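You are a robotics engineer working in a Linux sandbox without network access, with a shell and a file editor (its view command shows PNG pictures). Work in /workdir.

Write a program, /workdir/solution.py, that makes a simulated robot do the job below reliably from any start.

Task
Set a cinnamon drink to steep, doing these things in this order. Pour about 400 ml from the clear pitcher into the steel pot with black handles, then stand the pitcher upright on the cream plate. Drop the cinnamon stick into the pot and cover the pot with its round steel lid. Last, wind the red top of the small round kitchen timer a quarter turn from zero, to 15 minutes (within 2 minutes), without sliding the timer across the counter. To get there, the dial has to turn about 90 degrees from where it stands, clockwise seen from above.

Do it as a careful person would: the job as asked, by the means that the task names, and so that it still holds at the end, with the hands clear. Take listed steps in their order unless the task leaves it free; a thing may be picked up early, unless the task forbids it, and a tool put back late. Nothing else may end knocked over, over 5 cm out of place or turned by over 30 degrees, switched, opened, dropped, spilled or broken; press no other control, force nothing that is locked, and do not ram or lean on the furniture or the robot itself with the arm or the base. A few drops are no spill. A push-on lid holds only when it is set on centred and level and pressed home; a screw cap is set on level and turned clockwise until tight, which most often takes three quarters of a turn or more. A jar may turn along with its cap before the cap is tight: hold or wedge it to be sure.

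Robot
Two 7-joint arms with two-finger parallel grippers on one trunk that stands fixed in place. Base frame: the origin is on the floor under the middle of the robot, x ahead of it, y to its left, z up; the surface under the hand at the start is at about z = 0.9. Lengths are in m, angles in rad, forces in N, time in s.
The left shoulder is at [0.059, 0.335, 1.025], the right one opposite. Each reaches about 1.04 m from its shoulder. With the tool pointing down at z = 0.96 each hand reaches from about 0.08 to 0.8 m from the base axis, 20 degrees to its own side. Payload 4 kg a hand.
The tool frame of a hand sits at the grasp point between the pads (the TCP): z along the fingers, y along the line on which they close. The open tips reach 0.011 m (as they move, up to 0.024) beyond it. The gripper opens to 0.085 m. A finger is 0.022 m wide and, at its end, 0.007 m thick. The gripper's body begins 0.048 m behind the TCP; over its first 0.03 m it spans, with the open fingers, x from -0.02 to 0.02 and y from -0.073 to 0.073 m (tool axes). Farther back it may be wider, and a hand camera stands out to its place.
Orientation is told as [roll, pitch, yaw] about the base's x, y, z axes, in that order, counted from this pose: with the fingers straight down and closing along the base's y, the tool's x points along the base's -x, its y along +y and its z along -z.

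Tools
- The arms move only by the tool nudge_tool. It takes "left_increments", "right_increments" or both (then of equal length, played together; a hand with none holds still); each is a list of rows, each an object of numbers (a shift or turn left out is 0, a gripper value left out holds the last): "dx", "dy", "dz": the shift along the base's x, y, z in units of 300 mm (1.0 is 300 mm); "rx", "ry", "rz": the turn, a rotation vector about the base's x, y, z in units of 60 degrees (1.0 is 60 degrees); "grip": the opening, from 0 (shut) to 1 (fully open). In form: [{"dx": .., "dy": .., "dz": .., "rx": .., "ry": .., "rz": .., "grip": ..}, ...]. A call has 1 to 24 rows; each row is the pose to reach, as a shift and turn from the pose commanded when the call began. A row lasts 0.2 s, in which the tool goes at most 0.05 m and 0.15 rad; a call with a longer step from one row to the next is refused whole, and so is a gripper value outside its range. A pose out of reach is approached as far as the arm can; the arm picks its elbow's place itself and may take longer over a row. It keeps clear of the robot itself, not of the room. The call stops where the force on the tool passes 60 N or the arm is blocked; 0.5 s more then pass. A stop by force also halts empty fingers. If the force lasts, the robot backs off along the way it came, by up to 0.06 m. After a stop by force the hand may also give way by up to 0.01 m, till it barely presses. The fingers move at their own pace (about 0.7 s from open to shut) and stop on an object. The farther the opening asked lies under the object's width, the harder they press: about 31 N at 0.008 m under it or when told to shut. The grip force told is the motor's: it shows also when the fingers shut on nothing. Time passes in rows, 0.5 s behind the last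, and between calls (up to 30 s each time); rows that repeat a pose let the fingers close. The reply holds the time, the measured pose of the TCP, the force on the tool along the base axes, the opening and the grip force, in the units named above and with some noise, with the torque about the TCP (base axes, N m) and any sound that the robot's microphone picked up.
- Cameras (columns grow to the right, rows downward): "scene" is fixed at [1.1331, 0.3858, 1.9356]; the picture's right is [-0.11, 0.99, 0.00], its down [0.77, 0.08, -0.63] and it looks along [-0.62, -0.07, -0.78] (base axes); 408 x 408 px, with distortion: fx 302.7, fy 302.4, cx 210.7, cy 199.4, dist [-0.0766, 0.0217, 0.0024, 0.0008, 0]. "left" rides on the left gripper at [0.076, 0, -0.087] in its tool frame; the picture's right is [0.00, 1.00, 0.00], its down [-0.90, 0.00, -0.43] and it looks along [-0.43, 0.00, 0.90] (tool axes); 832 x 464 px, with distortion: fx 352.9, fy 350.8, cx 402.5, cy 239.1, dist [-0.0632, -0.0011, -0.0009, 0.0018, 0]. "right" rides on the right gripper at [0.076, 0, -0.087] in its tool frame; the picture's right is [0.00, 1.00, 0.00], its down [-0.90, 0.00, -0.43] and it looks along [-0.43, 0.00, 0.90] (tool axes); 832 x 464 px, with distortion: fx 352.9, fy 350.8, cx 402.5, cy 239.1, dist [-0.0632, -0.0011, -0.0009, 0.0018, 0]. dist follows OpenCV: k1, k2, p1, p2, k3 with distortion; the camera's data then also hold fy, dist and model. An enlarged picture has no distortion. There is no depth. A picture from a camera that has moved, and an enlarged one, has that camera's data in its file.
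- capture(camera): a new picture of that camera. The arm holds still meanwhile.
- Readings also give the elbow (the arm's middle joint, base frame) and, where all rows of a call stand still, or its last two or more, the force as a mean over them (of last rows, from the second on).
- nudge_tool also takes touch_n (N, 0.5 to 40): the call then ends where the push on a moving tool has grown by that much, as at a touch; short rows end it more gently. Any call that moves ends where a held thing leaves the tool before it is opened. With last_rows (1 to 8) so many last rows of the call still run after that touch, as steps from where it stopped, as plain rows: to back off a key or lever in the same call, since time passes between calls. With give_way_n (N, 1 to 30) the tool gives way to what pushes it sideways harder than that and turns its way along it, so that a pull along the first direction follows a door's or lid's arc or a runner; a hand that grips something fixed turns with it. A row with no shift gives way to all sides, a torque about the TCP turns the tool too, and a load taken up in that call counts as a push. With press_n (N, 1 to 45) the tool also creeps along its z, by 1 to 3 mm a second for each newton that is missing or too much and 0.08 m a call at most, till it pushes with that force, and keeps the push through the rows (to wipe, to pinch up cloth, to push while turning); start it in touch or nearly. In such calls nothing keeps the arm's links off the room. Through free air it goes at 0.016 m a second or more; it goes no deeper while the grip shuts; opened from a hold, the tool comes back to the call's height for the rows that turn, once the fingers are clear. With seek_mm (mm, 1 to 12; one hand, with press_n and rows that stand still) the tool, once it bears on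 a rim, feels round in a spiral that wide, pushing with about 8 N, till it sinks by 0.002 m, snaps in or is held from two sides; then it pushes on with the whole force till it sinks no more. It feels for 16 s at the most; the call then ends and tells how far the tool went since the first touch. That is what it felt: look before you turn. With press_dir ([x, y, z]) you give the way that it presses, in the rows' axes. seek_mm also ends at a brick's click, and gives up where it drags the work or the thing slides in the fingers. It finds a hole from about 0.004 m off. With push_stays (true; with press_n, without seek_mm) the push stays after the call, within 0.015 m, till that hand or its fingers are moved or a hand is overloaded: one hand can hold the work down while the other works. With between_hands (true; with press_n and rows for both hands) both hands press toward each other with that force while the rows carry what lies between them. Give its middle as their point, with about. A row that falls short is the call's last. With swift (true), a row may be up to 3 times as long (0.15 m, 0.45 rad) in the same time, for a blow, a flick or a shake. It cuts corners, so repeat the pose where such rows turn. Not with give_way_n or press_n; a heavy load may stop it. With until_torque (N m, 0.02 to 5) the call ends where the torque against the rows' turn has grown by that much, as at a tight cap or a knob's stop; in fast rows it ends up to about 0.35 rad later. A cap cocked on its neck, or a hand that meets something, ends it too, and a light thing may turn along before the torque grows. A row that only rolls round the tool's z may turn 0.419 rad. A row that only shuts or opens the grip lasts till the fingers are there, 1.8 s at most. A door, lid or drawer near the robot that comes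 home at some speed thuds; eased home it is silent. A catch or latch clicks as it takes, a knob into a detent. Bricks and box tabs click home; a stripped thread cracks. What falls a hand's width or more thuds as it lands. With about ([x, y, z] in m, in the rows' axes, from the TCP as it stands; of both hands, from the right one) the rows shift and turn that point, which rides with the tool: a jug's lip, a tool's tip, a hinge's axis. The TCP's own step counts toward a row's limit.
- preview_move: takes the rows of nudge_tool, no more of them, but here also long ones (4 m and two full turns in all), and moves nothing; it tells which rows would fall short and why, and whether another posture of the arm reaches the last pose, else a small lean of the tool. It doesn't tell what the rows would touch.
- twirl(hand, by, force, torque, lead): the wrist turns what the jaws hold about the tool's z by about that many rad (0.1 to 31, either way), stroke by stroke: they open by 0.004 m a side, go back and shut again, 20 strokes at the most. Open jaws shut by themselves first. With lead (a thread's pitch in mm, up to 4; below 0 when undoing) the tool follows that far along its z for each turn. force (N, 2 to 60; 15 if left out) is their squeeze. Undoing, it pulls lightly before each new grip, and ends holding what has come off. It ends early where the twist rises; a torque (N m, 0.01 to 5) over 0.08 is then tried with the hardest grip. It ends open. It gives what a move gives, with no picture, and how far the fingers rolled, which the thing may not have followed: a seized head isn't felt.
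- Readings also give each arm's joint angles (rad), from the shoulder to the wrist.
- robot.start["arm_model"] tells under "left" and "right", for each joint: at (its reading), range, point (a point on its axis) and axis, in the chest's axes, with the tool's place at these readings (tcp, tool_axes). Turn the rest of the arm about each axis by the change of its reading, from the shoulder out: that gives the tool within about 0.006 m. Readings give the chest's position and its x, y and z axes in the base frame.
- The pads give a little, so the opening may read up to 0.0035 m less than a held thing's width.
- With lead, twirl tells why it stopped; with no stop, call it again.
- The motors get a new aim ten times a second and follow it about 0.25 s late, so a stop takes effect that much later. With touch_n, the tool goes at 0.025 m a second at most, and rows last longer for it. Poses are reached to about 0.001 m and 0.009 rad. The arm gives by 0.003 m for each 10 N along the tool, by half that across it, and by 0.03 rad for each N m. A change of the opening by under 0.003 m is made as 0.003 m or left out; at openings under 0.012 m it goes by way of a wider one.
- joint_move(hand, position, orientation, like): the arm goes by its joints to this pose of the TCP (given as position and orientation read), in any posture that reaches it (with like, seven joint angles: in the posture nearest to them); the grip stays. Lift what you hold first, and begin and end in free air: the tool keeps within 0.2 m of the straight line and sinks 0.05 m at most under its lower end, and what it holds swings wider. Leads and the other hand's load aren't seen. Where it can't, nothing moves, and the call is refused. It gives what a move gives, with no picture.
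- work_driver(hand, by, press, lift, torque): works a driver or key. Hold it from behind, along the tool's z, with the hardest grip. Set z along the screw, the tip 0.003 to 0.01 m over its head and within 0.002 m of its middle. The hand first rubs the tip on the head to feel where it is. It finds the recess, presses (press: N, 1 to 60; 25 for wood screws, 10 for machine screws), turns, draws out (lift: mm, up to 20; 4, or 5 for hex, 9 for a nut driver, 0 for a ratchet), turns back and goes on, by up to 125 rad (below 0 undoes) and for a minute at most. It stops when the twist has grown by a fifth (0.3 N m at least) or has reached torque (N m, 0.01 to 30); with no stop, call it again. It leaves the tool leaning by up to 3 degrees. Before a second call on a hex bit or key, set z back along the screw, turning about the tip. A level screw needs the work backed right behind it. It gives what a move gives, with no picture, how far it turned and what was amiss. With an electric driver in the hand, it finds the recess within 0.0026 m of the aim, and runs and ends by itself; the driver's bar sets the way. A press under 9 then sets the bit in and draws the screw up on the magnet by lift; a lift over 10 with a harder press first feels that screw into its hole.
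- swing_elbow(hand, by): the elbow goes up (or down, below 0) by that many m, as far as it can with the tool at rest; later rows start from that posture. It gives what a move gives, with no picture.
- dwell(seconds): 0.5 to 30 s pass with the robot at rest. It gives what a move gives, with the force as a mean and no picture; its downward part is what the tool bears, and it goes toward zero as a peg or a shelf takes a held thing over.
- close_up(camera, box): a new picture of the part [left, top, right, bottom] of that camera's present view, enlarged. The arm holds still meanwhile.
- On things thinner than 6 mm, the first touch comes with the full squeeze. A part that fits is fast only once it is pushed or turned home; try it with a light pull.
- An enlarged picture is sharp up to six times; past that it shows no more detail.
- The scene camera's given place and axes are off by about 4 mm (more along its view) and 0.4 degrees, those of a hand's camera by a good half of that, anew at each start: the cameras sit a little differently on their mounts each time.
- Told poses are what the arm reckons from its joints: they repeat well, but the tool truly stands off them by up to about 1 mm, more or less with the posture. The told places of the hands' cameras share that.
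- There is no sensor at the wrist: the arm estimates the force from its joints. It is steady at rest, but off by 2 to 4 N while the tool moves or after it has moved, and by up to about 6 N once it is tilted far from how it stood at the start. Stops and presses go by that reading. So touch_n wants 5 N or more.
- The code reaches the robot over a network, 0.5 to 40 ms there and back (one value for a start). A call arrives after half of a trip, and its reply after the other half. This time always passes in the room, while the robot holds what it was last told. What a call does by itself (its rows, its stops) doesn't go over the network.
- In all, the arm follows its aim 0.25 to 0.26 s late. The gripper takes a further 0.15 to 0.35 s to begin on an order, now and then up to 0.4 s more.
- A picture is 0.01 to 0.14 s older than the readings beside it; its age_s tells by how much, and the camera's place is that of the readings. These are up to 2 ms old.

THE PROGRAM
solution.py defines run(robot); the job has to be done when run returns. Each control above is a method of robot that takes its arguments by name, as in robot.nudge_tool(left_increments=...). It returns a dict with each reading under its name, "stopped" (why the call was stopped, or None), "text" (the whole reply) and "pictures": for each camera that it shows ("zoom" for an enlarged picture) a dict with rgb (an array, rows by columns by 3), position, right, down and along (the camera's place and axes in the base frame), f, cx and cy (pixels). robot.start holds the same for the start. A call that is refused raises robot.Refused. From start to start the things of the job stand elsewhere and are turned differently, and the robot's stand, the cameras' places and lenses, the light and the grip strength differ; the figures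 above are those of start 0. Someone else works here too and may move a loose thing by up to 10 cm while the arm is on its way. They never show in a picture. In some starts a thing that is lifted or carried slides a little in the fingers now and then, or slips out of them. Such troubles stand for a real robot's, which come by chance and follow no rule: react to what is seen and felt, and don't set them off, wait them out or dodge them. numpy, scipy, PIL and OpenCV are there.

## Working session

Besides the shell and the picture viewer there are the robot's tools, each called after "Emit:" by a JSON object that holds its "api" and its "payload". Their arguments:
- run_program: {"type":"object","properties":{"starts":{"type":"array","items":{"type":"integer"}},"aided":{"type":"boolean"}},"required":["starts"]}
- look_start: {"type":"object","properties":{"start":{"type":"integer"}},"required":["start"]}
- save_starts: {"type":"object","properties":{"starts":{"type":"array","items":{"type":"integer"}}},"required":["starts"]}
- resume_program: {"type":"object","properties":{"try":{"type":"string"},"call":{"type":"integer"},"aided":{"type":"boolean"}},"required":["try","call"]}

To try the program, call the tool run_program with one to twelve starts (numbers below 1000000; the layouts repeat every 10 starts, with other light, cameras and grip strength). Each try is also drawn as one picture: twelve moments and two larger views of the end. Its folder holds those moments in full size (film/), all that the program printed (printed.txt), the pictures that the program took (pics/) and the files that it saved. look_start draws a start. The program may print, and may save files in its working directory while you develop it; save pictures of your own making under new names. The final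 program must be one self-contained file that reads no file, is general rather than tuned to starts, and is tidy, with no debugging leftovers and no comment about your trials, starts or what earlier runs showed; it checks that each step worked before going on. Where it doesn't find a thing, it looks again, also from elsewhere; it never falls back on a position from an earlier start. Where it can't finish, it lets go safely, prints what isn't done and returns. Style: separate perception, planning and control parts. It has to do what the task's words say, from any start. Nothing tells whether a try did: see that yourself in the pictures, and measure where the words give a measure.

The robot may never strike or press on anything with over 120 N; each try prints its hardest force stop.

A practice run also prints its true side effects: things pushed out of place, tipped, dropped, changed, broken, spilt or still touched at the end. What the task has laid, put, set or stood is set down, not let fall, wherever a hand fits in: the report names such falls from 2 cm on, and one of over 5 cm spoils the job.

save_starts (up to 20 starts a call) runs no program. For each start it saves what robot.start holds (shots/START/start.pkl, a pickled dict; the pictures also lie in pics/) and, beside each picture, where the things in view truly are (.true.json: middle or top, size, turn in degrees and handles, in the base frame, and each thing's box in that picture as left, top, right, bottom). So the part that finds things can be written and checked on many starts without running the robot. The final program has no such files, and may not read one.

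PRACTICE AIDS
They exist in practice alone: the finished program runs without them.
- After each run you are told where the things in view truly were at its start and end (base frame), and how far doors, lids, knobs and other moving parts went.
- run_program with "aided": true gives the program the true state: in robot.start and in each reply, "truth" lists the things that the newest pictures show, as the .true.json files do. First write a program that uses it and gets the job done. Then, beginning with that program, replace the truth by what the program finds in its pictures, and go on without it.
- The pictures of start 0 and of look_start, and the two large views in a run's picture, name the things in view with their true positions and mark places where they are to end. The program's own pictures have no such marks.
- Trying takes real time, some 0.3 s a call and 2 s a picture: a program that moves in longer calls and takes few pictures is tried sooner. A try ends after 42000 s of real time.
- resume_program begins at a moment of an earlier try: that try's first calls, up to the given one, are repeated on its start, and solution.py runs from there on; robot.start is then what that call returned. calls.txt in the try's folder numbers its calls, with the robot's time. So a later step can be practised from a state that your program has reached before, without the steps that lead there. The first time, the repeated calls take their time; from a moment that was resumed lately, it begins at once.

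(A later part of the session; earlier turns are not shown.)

```bash
cd /workdir; cat src/50_job.py
```

```text
# ======================================================================================
# The job
# ======================================================================================

TRIES = 4
MOVED = 0.01
AMOUNT, LEAST_AMOUNT = 400, 355
QUARTER_TURN, DIAL_TOLERANCE = 92.5 * DEG, 7 * DEG


class Worker:
    """Both arms and the cameras, with what they know of the room: finds things and moves them about."""

    def __init__(self, robot):
        self.arms = {side: Arm(robot, side) for side in ("left", "right")}
        self.left, self.right = self.arms.values()
        self.eyes = Eyes(robot, self.arms)
        self.room = Room(wall_y=0.84)
        self.level = None
        self.lost = set()

    def other(self, arm):
        return self.right if arm is self.left else self.left

    # --- Getting about ---

    def plan(self, arm, *adders):
        """The best route with the legs of these planning functions, or None."""
        search = Search(arm.chain, arm.q, arm.aim, self.room, self.other(arm).balls())
        if arm.load:
            search.hold(arm.load, arm.grip)
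        for add in adders:
            add(search)
        return search.best()

    def go(self, arm, add, pace=None):
        """Plan a route and follow it to its end; tells whether there was one."""
        route = self.plan(arm, add)
        if route:
            arm.run(route["keys"][1:], pace)
        return bool(route)

    def travel(self, arm, pose):
        return self.go(arm, lambda search: search.travel(pose))

    def rest(self, arm):
        """Bring an empty hand to its place of rest, by way of a lookout if need be."""
        pose = rest_pose(arm.chain, arm.side)
        for place in (*LOOKOUTS[arm.side], None):
            if self.travel(arm, pose) or place is None:
                return
            self.travel(arm, lookout(arm.chain, *place))

    def recover(self):
        """After a trouble: note what has left the hands, and get them into free air."""
        for arm in self.arms.values():
            if arm.load and not arm.holds(arm.load):
                self.room.things[arm.load] = landing(self.room, arm.load, arm.load_pose)
                self.lost.add(arm.load)
                arm.load = None
            if not arm.load and arm.squeeze > 1.5:
                arm.set_opening(arm.opening + 0.025)
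            if arm.aim[2, 3] < 1.18:
                self.go(arm, add_back_off, GENTLE)

    # --- Looking ---

    def look_around(self, lookouts):
        """Views of the whole counter; a loaded hand only makes way for the other cameras."""
        views = []
        for arm in self.arms.values():
            if arm.load:
                self.travel(arm, aside_pose(arm.chain, arm.aim))
            else:
                self.rest(arm)
        for arm in (self.right, self.left):
            if not arm.load:
                for place in lookouts[arm.side]:
                    if self.travel(arm, lookout(arm.chain, *place)):
                        views.append(self.eyes.take(arm.side))
                self.rest(arm)
            views.append(self.eyes.take(arm.side))
        return views + [self.eyes.take("scene")]

    def side_views(self, arm, centre, radius, hide_load=True):
        return [self.eyes.enlarge(name, centre, radius, hide_load) for name in (self.other(arm).side, "scene")]

    def confirm(self, arm, name):
        """Look at a thing and note where it is now; tells whether a route made for it still holds."""
        old = self.room.things[name]
        looks = drink_looks(self.level) if name == "pitcher" else [LOOKS[name]]
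        views = [self.eyes.take(arm.side)]
        new = None if arm.load or name == "pitcher" else track(views, looks, old)
        if new is None:
            views += self.side_views(arm, np.array([old.x, old.y, old.z + 0.06]), 0.23)
            new = track(views, looks, old)
        holds = new is not None and np.linalg.norm(new.xy - old.xy) < MOVED
        for lookouts in (LOOKOUTS, MORE_LOOKOUTS):
            if new is None:
                views = self.look_around(lookouts)
                new = track(views, looks, old) or first_of(find(views, look, SEARCH_AREA) for look in looks)
        if new is None:
            raise Trouble(f"the {name} is nowhere to be seen")
        if name == "stick":
            new.yaw = old.yaw + wrap(2 * (new.yaw - old.yaw)) / 2
            holds = holds and abs(new.yaw - old.yaw) < 12 * DEG
        elif name in HANDLES and (name in self.lost or not holds):
            new.yaw = handle_yaw(views, name, new)
        if not (holds and arm.load):
            self.room.things[name] = new
        self.lost.discard(name)
        return holds

    # --- Handling ---

    def come_to(self, arm, name, route):
        """Follow a route till the hand hovers over a thing; tells whether that is still there."""
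        arm.run(route["keys"][1:route["over"]], opening=WIDE[name])
        if not self.confirm(arm, name):
            return False
        if abs(arm.opening - WIDE[name]) > 0.005:
            arm.set_opening(WIDE[name])
        return True

    def close_on(self, arm, name, grip):
        goal = self.room.things[name].pose @ grip
        arm.feel(goal @ shift(z=-0.65 * HOVER[name]), goal, force=10, step=0.005)
        if np.linalg.norm(arm.aim[:3, 3] - goal[:3, 3]) > 0.008:
            raise Trouble(f"the hand met something on its way to the {name}")
        arm.close(name)

    def take_up(self, arm, name, onward):
        """Lift a thing by a grip with which the legs of `onward` can follow; tells whether there is one."""
        if name in self.lost:
            self.confirm(arm, name)
        for _ in range(TRIES):
            route = first_of(self.plan(arm, partial(add_pick, name=name, leans=leans), onward) for leans in LEANS[name])
            if route is None:
                return False
            if self.come_to(arm, name, route):
                self.close_on(arm, name, route["grip"])
                arm.load, arm.grip = name, inverse(self.room.things[name].pose) @ arm.aim
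                arm.move(shift(z=LIFT) @ arm.aim)
                return True
        raise Trouble(f"the {name} does not stay where it is")

    def fetch(self, name, onward):
        """Get a thing into the left hand; what is out of its reach, the right hand first lays nearer."""
        for arm in self.arms.values():
            if arm.load:
                self.set_aside(arm)
        self.rest(self.right)
        if self.take_up(self.left, name, onward):
            return
        self.rest(self.left)
        if not self.take_up(self.right, name, add_put):
            raise Trouble(f"there is no way to take the {name}")
        self.set_aside(self.right)
        self.rest(self.right)
        if not self.take_up(self.left, name, onward):
            raise Trouble(f"there is no way to carry the {name} where it belongs")

    def bring(self, name, add, target):
        """Carry a thing along the legs of `add` to just before its target; gives the route."""
        for _ in range(TRIES):
            route = self.left.load == name and self.plan(self.left, add)
            if not route:
                self.fetch(name, add)
                continue
            self.left.run(route["keys"][1:route["there"]])
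            if self.confirm(self.left, target):
                return route
        raise Trouble(f"there is no way to bring the {name} to the {target}")

    def set_down(self, arm, route, seek=False):
        """Lower the load from over its spot till it bears, let go and draw back."""
        name, put = arm.load, route["put"]
        if not arm.feel(shift(z=0.008) @ put, shift(z=-0.014) @ put, force=7, step=0.002):
            raise Trouble(f"nothing bore the {name}")
        if seek:
            arm.seek(0.006, 9)
        drift = shift(*(arm.aim - put)[:2, 3])
        self.room.things[name] = Thing(*route["spot"] + drift[:3, 3], route["put_yaw"])
        arm.let_go()
        arm.move(withdrawn(arm.chain, drift @ put, name, route["ease"]), pace=STEADY)

    def set_aside(self, arm):
        route = self.plan(arm, add_put)
        if route is None:
            raise Trouble(f"there is no place to set the {arm.load} down")
        arm.run(route["keys"][1:route["there"]])
        self.set_down(arm, route)


class Job(Worker):
    """The steps. Each goes on from wherever a trouble has left it, and ends with a check."""

    def __init__(self, robot):
        super().__init__(robot)
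        self.full_volume = None
        self.lag = 0.0
        self.wound = 0.0

    def survey(self):
        views, self.eyes.first = self.eyes.first, []
        if views:
            for arm in (self.right, self.left):
                arm.move(shift(z=max(1.22 - arm.aim[2, 3], 0)) @ arm.aim, pace=BRISK)
            self.right.take_posture(lookout(self.right.chain, 0.42, 10, 1.28, 0, 25))
            self.left.take_posture(rest_pose(self.left.chain, "left"))
        else:
            views = self.look_around(MORE_LOOKOUTS)
        self.room, self.level = read_room(views + self.look_around(LOOKOUTS), list(self.eyes.cameras.values()))
        self.full_volume = volume_under(self.level)

    # --- The drink ---

    def pour(self):
        for _ in range(TRIES):
            volume = volume_under(self.level)
            if self.full_volume - volume > LEAST_AMOUNT:
                return
            self.pour_down_to(volume, max(self.full_volume - AMOUNT, 0))
        raise Trouble("too little has come out of the pitcher")

    def pour_down_to(self, volume, rest):
        """One pour that is to leave so many millilitres, and a look at what it did leave."""
        arm = self.left
        tilts = pour_tilts(volume, volume - rest) - SAG + self.lag
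        route = self.bring("pitcher", partial(add_pour, tilts=tilts), "pot")
        poses = pour_poses(self.room.things["pot"], route, tilts)
        arm.move(poses[-1], pace=STEADY)
        if not self.confirm(arm, "pot"):
            return
        self.level = level_of(rest)
        try:
            arm.nudge(poses)
        except Trouble:
            if not arm.holds("pitcher"):
                raise
            arm.move(poses[-1], pace=STEADY)
        arm.move(route["gate"], pace=STEADY)
        route = self.plan(arm, partial(add_put, onto="plate")) or self.plan(arm, add_put)
        if route:
            arm.run(route["keys"][1:route["there"]])
            self.gauge(arm, np.linspace(self.level - 0.012, level_of(volume), 4))
            self.lag += tilt_that_keeps(rest) - tilt_that_keeps(volume_under(self.level))

    def gauge(self, arm, levels):
        """See from the side how the pitcher hangs in the hand, and the level of its drink."""
        for _ in range(3):
            views = self.side_views(arm, (arm.load_pose @ shift(z=0.08))[:3, 3], 0.15, hide_load=False)
            found = fit_held_pitcher(views, arm.pose, arm.grip, levels)
            if found:
                arm.grip, self.level = found
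                return
            arm.dwell(1)

    def stand_pitcher(self):
        if self.left.load or not self.stands_on("pitcher", "plate", 0.035):
            self.set_down(self.left, self.bring("pitcher", partial(add_put, onto="plate"), "plate"))
            if not self.stands_on("pitcher", "plate", 0.035):
                raise Trouble("the pitcher does not stand on the plate")

    def stands_on(self, name, onto, slack):
        """Whether a thing that was last near another is seen there, within some slack."""
        def off():
            return np.linalg.norm(self.room.things[name].xy - self.room.things[onto].xy)

        if off() < 0.1:
            self.confirm(self.left, name)
        return off() < slack

    # --- The stick and the lid ---

    def drop_stick(self):
        arm = self.left
        if arm.load or not self.stick_is_in():
            route = self.bring("stick", add_drop, "pot")
            over = arm.aim
            if arm.feel(route["drop"], force=10, step=0.005):
                raise Trouble("the stick met something on its way into the pot")
            self.room.things["stick"] = landing(self.room, "stick", arm.load_pose)
            self.lost.add("stick")
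            arm.let_go()
            arm.move(over, pace=STEADY)
            if not self.stick_is_in():
                raise Trouble("the stick is not to be seen in the pot")
        del self.room.things["stick"]

    def stick_is_in(self):
        """Whether a stick that left the hand over the pot is seen in it."""
        if np.linalg.norm(self.room.things["stick"].xy - self.room.things["pot"].xy) > POT_RADIUS + 0.03:
            return False
        self.confirm(self.left, "pot")
        pot = self.room.things["pot"]
        if stick_in_pot([self.eyes.take("left")], pot):
            return True
        self.rest(self.left)
        return stick_in_pot([self.eyes.take("left"), self.eyes.enlarge("scene", pot.pose[:3, 3], 0.15)], pot)

    def cover_pot(self):
        self.room.wall_y = max(self.room.wall_y, self.room.things["pot"].y + LID_RADIUS + 0.025)
        for attempt in range(TRIES):
            self.set_down(self.left, self.bring("lid", partial(add_put, onto="pot"), "pot"), seek=attempt > 0)
            if self.lid_is_home():
                return
        if not self.stands_on("lid", "pot", 0.008):
            raise Trouble("the lid does not sit on the pot")
        print("The lid covers the pot, but its edge may ride on the rim")

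    def lid_is_home(self):
        """Whether the lid that the hand has just left lies level in the pot's mouth. One that
        rides on the rim slopes toward the pot's middle, which tells where to set it next."""
        lid, slope = fit_lid([self.eyes.take("left")], self.room.things["lid"])
        if lid is None:
            self.lost.add("lid")
            return False
        self.room.things["lid"], pot = lid, self.room.things["pot"]
        if lid.z + LID_RADIUS * np.linalg.norm(slope) < seat(self.room, "pot")[2] + LID_FLANGE / 3:
            return True
        downhill = slope / np.linalg.norm(slope)
        pot.x, pot.y = pot.xy + downhill * max(2 * LID_PLAY - (pot.xy - lid.xy) @ downhill, 0)
        return False

    # --- The timer ---

    def wind_timer(self):
        for _ in range(TRIES):
            if abs(QUARTER_TURN - self.wound) < DIAL_TOLERANCE:
                return
            self.turn_dial(QUARTER_TURN - self.wound)
        raise Trouble("the dial does not stand at 15 minutes")

    def turn_dial(self, angle):
        """Turn the dial clockwise with the fingertips, pressing so that the timer's base stays put."""
        wind = partial(add_wind, angle=angle)
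        arm = self.right
        if not self.plan(arm, wind):
            self.rest(self.left)
            arm = self.right if self.plan(arm, wind) else self.left
            self.rest(self.other(arm))
        _, before = self.see_scale(arm)
        route = self.plan(arm, wind)
        if route is None:
            raise Trouble("there is no way to the timer")
        if not self.come_to(arm, "timer", route):
            return
        top = self.room.things["timer"].pose @ route["grip"]
        if not arm.feel(shift(z=0.015) @ top, shift(z=-0.012) @ top, force=6, step=0.003):
            raise Trouble("the fingers did not meet the dial")
        try:
            arm.press_and_turn(angle, 30)
        finally:
            self.wound -= turn_between(top, arm.pose)[2]
        view, pointer = self.see_scale(arm)
        timer = self.room.things["timer"]
        if None not in (before, pointer) and np.linalg.norm(timer.xy - top[:2, 3]) < 2 * MOVED:
            self.wound += wrap(pointer - before)
        if pointer is not None:
            self.wound = read_dial(view, timer, pointer, self.wound) or self.wound

    def see_scale(self, arm):
        """Look at the timer from one side after another till its pointer shows; gives that view
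        and the pointer's bearing, or None for both."""
        bearings = all_round(12)
        while len(bearings):
            costs = np.abs(wrap(bearings - self.room.things["timer"].yaw))
            route = self.plan(arm, partial(add_dial_look, bearings=bearings, costs=costs))
            if route is None:
                break
            arm.run(route["keys"][1:], opening=FULL_OPENING)
            if not self.confirm(arm, "timer"):
                bearings = bearings[1:] if len(bearings) < 12 else all_round(11)
                continue
            timer = self.room.things["timer"]
            view = self.eyes.enlarge(arm.side, (timer.pose @ shift(z=0.035))[:3, 3], 0.045)
            pointer = find_pointer(view, timer)
            if pointer is not None:
                timer.yaw = pointer
                return view, pointer
            bearings = bearings[np.abs(wrap(bearings - route["bearing"])) > 50 * DEG]
        return None, None

    # --- The whole ---

    def clear_hands(self):
        for arm in self.arms.values():
            if arm.load:
                self.set_aside(arm)
            self.rest(arm)


def see_through(robot, job, step):
    """Try a step till it is done; tells whether it is."""
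    for attempt in range(TRIES):
        try:
            if attempt:
                job.recover()
            step()
            return True
        except (Trouble, robot.Refused) as trouble:
            print(f"Trouble: {trouble}")
    return False


def run(robot):
    job = Job(robot)
    steps = [("find the things", job.survey), ("pour the drink", job.pour),
             ("stand the pitcher on the plate", job.stand_pitcher), ("drop the stick in", job.drop_stick),
             ("cover the pot", job.cover_pot), ("wind the timer", job.wind_timer)]
    while steps and see_through(robot, job, steps[0][1]):
        print(f"Done: {steps.pop(0)[0]}")
    if steps:
        see_through(robot, job, job.recover)
    see_through(robot, job, job.clear_hands)
    for words, _ in steps:
        print(f"Not done: {words}")
```

```bash
cd /workdir; cat src/40_control.py; cat dev/hook.py; cat dev/x_dry.py dev/x_dry2.py dev/x_full.py dev/lg.py
```

```text
# ======================================================================================
# Control
# ======================================================================================

MOST_ROWS = 24
ROW_SHIFT_UNIT, ROW_TURN_UNIT = 0.3, 60 * DEG

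# The most that the tool shifts and turns in one row.
BRISK, STEADY, GENTLE = (0.045, 0.13), (0.028, 0.09), (0.012, 0.05)
PACES = {None: BRISK, "stick": BRISK, "lid": (0.036, 0.11), "pitcher": STEADY}

# How far the tool gives away from the shoulder for each unit that it gives upward.
OUTWARD_GIVE = 0.35

# For each thing: the opening with which the hand comes to it, those to which it closes till it
# holds (the stick is brittle and takes only a light squeeze), and the range that tells of a hold.
WIDE = {"pitcher": 0.03, "stick": 0.04, "lid": 0.05, "timer": 0.034}
SHUT = {"pitcher": (0,), "stick": (STICK_WIDTH - 0.003, STICK_HEIGHT - 0.003), "lid": (0,)}
HELD = {"pitcher": (0.001, 0.013), "stick": (0.006, 0.021), "lid": (0.02, 0.034)}


class Arm:
    """One arm: its readings, what it carries, and its moves as calls to the robot."""

    def __init__(self, robot, side):
        self.robot, self.side = robot, side
        self.chain = Chain(robot.start, side)
        self.reply = robot.start
        self.aim = self.pose
        self.load, self.grip = None, None

    def reading(self, name):
        return np.array(self.reply[f"{self.side}_{name}"])

    @property
    def pose(self):
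        pose = shift(*self.reading("position"))
        upright = Rotation.from_euler("xyz", self.reading("orientation")).as_matrix()
        pose[:3, :3] = upright @ np.diag([-1, 1, -1])
        return pose

    @property
    def q(self):
        return self.reading("joint angles")

    @property
    def opening(self):
        return float(self.reading("opening"))

    @property
    def squeeze(self):
        return float(self.reading("grip_force"))

    @property
    def load_pose(self):
        return self.pose @ inverse(self.grip)

    def holds(self, name):
        least, most = HELD[name]
        return least < self.opening < most and self.squeeze > 1.5

    def balls(self):
        centres, radii = self.chain.body(self.q[None])
        return np.column_stack([centres[0], radii])

    def nudge(self, poses, opening=None, **options):
        """Play the poses as one call; tells whether a touch that was asked for ended it."""
        more = {} if opening is None else {"grip": float(np.clip(opening / FULL_OPENING, 0, 1))}
        shifts = (poses[:, :3, 3] - self.aim[:3, 3]) / ROW_SHIFT_UNIT
        turns = turn_between(self.aim, poses) / ROW_TURN_UNIT
        rows = [dict(zip(("dx", "dy", "dz", "rx", "ry", "rz"), map(float, row)), **more)
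                for row in np.hstack([shifts, turns])]
        self.reply = self.robot.nudge_tool(**{f"{self.side}_increments": rows}, **options)
        stopped, short = self.reply["stopped"], "out of reach" in self.reply["text"]
        astray = self.squeeze < 1.5 and np.linalg.norm(self.pose[:3, 3] - poses[-1, :3, 3]) > 0.0015
        self.aim = self.pose if stopped or short or astray or "press_n" in options else poses[-1]
        touched = bool(stopped) and "as much as was asked" in stopped
        if stopped and not touched and "seek_mm" not in options:
            raise Trouble(f"the {self.side} arm stopped: {stopped}")
        if short and np.linalg.norm(self.pose[:3, 3] - poses[-1, :3, 3]) > 0.004:
            raise Trouble(f"the {self.side} arm fell short of its pose")
        if self.load and not self.holds(self.load):
            raise Trouble(f"the {self.load} is no longer in the hand")
        return touched

    def run(self, keys, pace=None, opening=None):
        """Go through polar key poses, easing in and out of each."""
        pace = pace or PACES[self.load]
        pieces, here = [], self.chain.to_polar(self.aim)
        for key in keys:
            way, angle = self.chain.extent(here, key)
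            count = 1.5 * max(way / pace[0], angle / pace[1])
            if way > 2e-4 or angle > 2e-3:
                cuts = int(count / MOST_ROWS) + 1
                time = np.linspace(0, 1, int(count / cuts) + 2)[1:]
                for cut in range(cuts):
                    parts = (cut + time ** 2 * (3 - 2 * time)) / cuts
                    pieces.append(self.chain.from_polar(here + parts[:, None] * (key - here)))
            here = key
        while pieces:
            poses = pieces.pop(0)
            while pieces and len(poses) + len(pieces[0]) <= MOST_ROWS:
                poses = np.concatenate([poses, pieces.pop(0)])
            self.nudge(poses, opening)

    def move(self, *poses, pace=GENTLE):
        self.run(self.chain.to_polar(np.array(poses)), pace)

    def feel(self, *poses, force, step):
        """Go through poses in short rows, unless something bears first; tells whether it did."""
        keys = self.chain.to_polar(np.array([self.aim, *poses]))
        way, angle = self.chain.extent(keys[:-1], keys[1:])
        marks = np.r_[0, np.cumsum(np.maximum(way, 0.1 * angle) + 1e-6)]
        rows = np.linspace(0, marks[-1], min(MOST_ROWS, int(marks[-1] / step) + 1) + 1)[1:]
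        polar = np.transpose([np.interp(rows, marks, values) for values in keys.T])
        return self.nudge(self.chain.from_polar(polar), touch_n=force)

    def set_opening(self, opening):
        self.nudge(self.aim[None], opening)

    def close(self, name):
        for opening in SHUT[name]:
            self.set_opening(opening)
            if self.holds(name):
                return
        raise Trouble(f"the hand did not get hold of the {name}")

    def let_go(self):
        name, self.load = self.load, None
        self.set_opening(WIDE[name])

    def press_and_turn(self, angle, force):
        """Build up a push straight down and keep it while the hand turns clockwise; then let up.
        The arm gives outward under the push, so it is driven somewhat inward."""
        way = ring(-OUTWARD_GIVE, -1, heading(self.aim[:2, 3] - self.chain.shoulder[:2]))
        angles = np.r_[np.zeros(7), np.linspace(0, angle, min(int(abs(angle) / 0.11), 14) + 2)[1:], angle]
        self.nudge(self.aim @ turn(z=angles), press_n=force, press_dir=way.tolist())
        self.nudge(shift(*np.outer(-way, [0.005, 0.012, 0.02, 0.03, 0.04])) @ self.aim, self.opening + 0.006)

    def seek(self, reach, force):
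        """Push down and feel round in a spiral till the load sinks into its seat."""
        self.nudge(np.array([self.aim] * 3), press_n=force, press_dir=[0, 0, -1], seek_mm=1000 * reach)

    def dwell(self, seconds):
        self.reply = self.robot.dwell(seconds=float(seconds))

    def take_posture(self, pose):
        """Go by the joints to a pose in free air, into an easy posture."""
        angles = Rotation.from_matrix(pose[:3, :3] @ np.diag([-1, 1, -1])).as_euler("xyz")
        self.reply = self.robot.joint_move(
            hand=self.side, position=pose[:3, 3].tolist(), orientation=angles.tolist(),
            like=self.chain.easy_posture(pose).tolist())
        self.aim = self.pose if self.reply["stopped"] else pose


class Eyes:
    """Takes pictures and makes views of them."""

    def __init__(self, robot, arms):
        self.robot, self.arms = robot, arms
        self.cameras = {"left": Camera((0.002, 0.005)), "right": Camera((0.002, 0.005)),
                        "scene": Camera((0.004, 0.007))}
        self.first = [self._view(name, robot.start["pictures"][name]) for name in arms]

    def take(self, name, hide_load=True):
        return self._view(name, self.robot.capture(camera=name)["pictures"][name], hide_load)

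    def enlarge(self, name, centre, radius, hide_load=True):
        """A view of a ball, enlarged if the camera has it in sight."""
        whole = self.take(name, hide_load)
        pixels, depths = whole.project(centre + ring(radius, 0, all_round(12)) @ whole.told[:3, :3].T)
        low, high = pixels.min(0).clip(0), np.minimum(pixels.max(0), whole.size - 1)
        if depths.max() < 0 or (high - low).min() < 12:
            return whole
        reply = self.robot.close_up(camera=name, box=[int(edge) for edge in (*low, *high)])
        return self._view(name, reply["pictures"]["zoom"], hide_load)

    def _view(self, name, picture, hide_load=True):
        view = View(picture, self.cameras[name])
        for side, arm in self.arms.items():
            if side == name:
                view.block_fingers(arm.pose, arm.opening)
            else:
                view.block_balls(arm.balls())
            if arm.load and hide_load:
                view.block(carry(arm.load_pose, HULLS[arm.load]))
        return view


import pickle, sys, time, copy
JOB=[]
REAL=[]; LOG=[]; TAG=['start']; TRUTH={}
class Proxy:
    def __init__(s,r): s._r=r; s.start=r.start; s.Refused=r.Refused; s.note(r.start)
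    def note(s,rep):
        for t in rep.get('truth') or []: TRUTH[t['name']]=dict(t,clock=rep.get('clock'))
    def __getattr__(s,k):
        f=getattr(s._r,k)
        def g(**kw):
            t0=time.time(); rep=f(**kw); s.note(rep); REAL.append((k,rep.get('clock'),round(time.time()-t0,1),TAG[0]))
            if rep.get('stopped') or 'sound' in rep['text'].lower() or 'thud' in rep['text'].lower() or 'out of reach' in rep['text']:
                print('   !!',k,rep.get('stopped'),[l for l in rep['text'].split('\n') if any(w in l.lower() for w in('sound','thud','click','reach'))])
            return rep
        return g
_ov=Eyes._view
def _lv(self,name,picture,hide_load=True):
    LOG.append(dict(tag=TAG[0],cam=name,pic=picture,hiding=[],hulls=[carry(a.load_pose,HULLS[a.load]) for a in self.arms.values() if a.load and hide_load],
        loads={s:(a.load,a.grip) for s,a in self.arms.items()},room={n:(t.x,t.y,t.z,t.yaw) for j in JOB for n,t in j.room.things.items()},level=JOB[0].level if JOB else None,
        truth=dict(TRUTH),clock=max(a.reply['clock'] for a in self.arms.values()),
        arms={s:(a.q,a.pose,a.opening) for s,a in self.arms.items()},cams={n:(c.offsets.copy(),c.wood.copy()) for n,c in self.cameras.items()}))
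    return _ov(self,name,picture,hide_load)
Eyes._view=_lv
def tag(t): TAG[0]=t
NAMES=dict(pitcher='plastic pitcher',pot='steel pot',plate='plastic plate',stick='cinnamon stick',lid='steel pot lid',timer='kitchen timer',dial='dial')
def tr(n):
    t=TRUTH.get(NAMES[n]); return t and (t['centre'],t.get('yaw',t.get('now')),t.get('tilt'),t.get('foot_top_z'))
def devrun(robot,body):
    sys.stdout=open('log.txt','w',buffering=1); np.set_printoptions(precision=4,suppress=True,linewidth=200,legacy='1.25')
    try: body(Proxy(robot))
    except Exception:
        import traceback; traceback.print_exc(file=sys.stdout)
    pickle.dump(dict(start=robot.start,log=LOG,real=REAL),open('log.pkl','wb'))
import os
def variant(name):
    for k in range(100):
        try: os.close(os.open(f'/tmp/variant_{name}_{k}',os.O_CREAT|os.O_EXCL)); return k
        except FileExistsError: pass

_ji=Job.__init__
def _jn(self,robot): _ji(self,robot); JOB.append(self)
Job.__init__=_jn
def now(): return max(a.reply['clock'] for a in JOB[0].arms.values())
def fmt(t): return t and '(%.4f %.4f %.3f y%.0f)'%(t.x,t.y,t.z,t.yaw/DEG)
def trace(cls,name,show=None):
    f=getattr(cls,name)
    def g(self,*a,**k):
        lab=name+' '+' '.join(x if isinstance(x,str) else x.side for x in a if isinstance(x,(str,Arm)))
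        old=TAG[0]; TAG[0]=lab; t0=now()
        try: r=f(self,*a,**k)
        finally: TAG[0]=old
        print('%6.1f-%6.1f %s'%(t0,now(),lab),show(self,r,*a,**k) if show else ''); return r
    setattr(cls,name,g)
trace(Worker,'confirm',lambda J,r,arm,n:f"{r} {fmt(J.room.things[n])} views{len(LOG)} true {tr(n)}")
trace(Worker,'come_to',lambda J,r,arm,n,ro:f"{r} lean {ro.get('lean',0)/DEG:.0f} ar {ro['around']/DEG:.0f} side {ro.get('side')} cost {ro['cost']:.2f}")
trace(Worker,'close_on',lambda J,r,arm,n,g:f"op {arm.opening} gf {arm.reading('grip_force')} F {arm.reading('contact_force')}")
trace(Arm,'seek')
trace(Worker,'bring',lambda J,r,*a:f"cost {r['cost']:.2f} zmax {r['keys'][:,2].max():.2f} "+' '.join(f'{k} {r[k]}' for k in('way','aside','entry','ease') if k in r))
trace(Worker,'look_around'); trace(Worker,'recover'); trace(Worker,'set_aside'); trace(Worker,'set_down')
trace(Arm,'feel',lambda A,r,*a,**k:f"touched {r} z-end {A.pose[2,3]-a[-1][2,3]:.4f} F {A.reading('contact_force')} op {A.opening}")
trace(Arm,'press_and_turn',lambda A,r,*a:f"{A.pose[:3,3]} F {A.reading('contact_force')} T {A.reading('ft_torque')} op {A.opening}")
trace(Job,'lid_is_home',lambda J,r:f"{r} lid {fmt(J.room.things['lid'])} pot {fmt(J.room.things['pot'])} true {tr('lid')} {tr('pot')}")
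trace(Job,'survey',lambda J,r:f"level {J.level:.4f} wall {J.room.wall_y:.3f} spots {len(J.room.spots)} "+' '.join(n+fmt(t) for n,t in J.room.things.items()))
trace(Job,'gauge',lambda J,r,arm,lv:f"level {J.level:.4f} poured {J.full_volume-volume_under(J.level):.0f} foot {arm.load_pose[:3,3]} up {arm.load_pose[:3,2]} true {tr('pitcher')}")
trace(Job,'stick_is_in',lambda J,r:f"{r} true {tr('stick')}")
trace(Job,'see_scale',lambda J,r,arm:f"{r[1] and r[1]/DEG} true {tr('timer')} {tr('dial')}")
trace(Job,'turn_dial',lambda J,r,a:f"asked {a/DEG:.1f} wound {J.wound/DEG:.1f} true {tr('dial')} {tr('timer')}")
_run=run
def dry_pour(self):
    arm=self.left; tilts=pour_tilts(875,400)-SAG
    if not arm.load: self.fetch('pitcher',partial(add_pour,tilts=tilts))
    route=self.plan(arm,partial(add_put,onto='plate')) or self.plan(arm,add_put)
    arm.run(route['keys'][1:route['there']]); self.gauge(arm,np.linspace(0.06,self.level,4))
Job.pour=dry_pour
def run(robot): devrun(robot,_run)
def dry_pour(self):
    arm=self.left; tilts=pour_tilts(875,400)-SAG
    if not arm.load: self.fetch('pitcher',partial(add_pour,tilts=tilts))
    route=self.plan(arm,partial(add_put,onto='plate')) or self.plan(arm,add_put)
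    arm.run(route['keys'][1:route['there']]); self.gauge(arm,np.linspace(0.06,self.level,4))
Job.pour=dry_pour
_cp=Job.cover_pot
def cp(self):
    if not hasattr(self,'did'):
        self.did=1; a=np.random.default_rng(variant('lid2')).uniform(0,6.3); p=self.room.things['pot']; p.x+=0.005*np.cos(a); p.y+=0.005*np.sin(a)
    _cp(self)
Job.cover_pot=cp
def run(robot): devrun(robot,_run)
def run(robot): devrun(robot,_run)
exec(open('/workdir/dev/ptest.py').read())
def load(d):
    D=pickle.load(open(glob.glob(f'/workdir/runs/{d}')[0]+'/log.pkl','rb')); st=D['start']
    C={s:Chain(st,s) for s in('left','right')}
    cams=dict(left=Camera((0.002,0.005)),right=Camera((0.002,0.005)),scene=Camera((0.004,0.007)))
    for n,(o,w) in D['log'][-1]['cams'].items(): cams[n].seat(o); cams[n].wood=w
    V=[]
    for e in D['log']:
        v=View(e['pic'],cams[e['cam']]); v.name=e['cam']; v.tag=e['tag']; v.e=e
        for s,(q,P,o) in e['arms'].items():
            if s==e['cam']: v.block_fingers(P,o)
            else:
                c,r=C[s].body(q[None]); v.block_balls(np.c_[c[0],r])
        v.block_balls(e['hiding']); [v.block(h) for h in e.get('hulls',[])]; V.append(v)
    return V,D
def raw(v): return np.ascontiguousarray(np.asarray(v.e['pic']['rgb'])[:,:,::-1]).astype(np.uint8)
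def lab(m,t):
    m=m.copy(); cv2.putText(m,str(t),(5,int(m.shape[0]*.06)+8),0,m.shape[0]/700+.2,(0,255,0),2); return m
```

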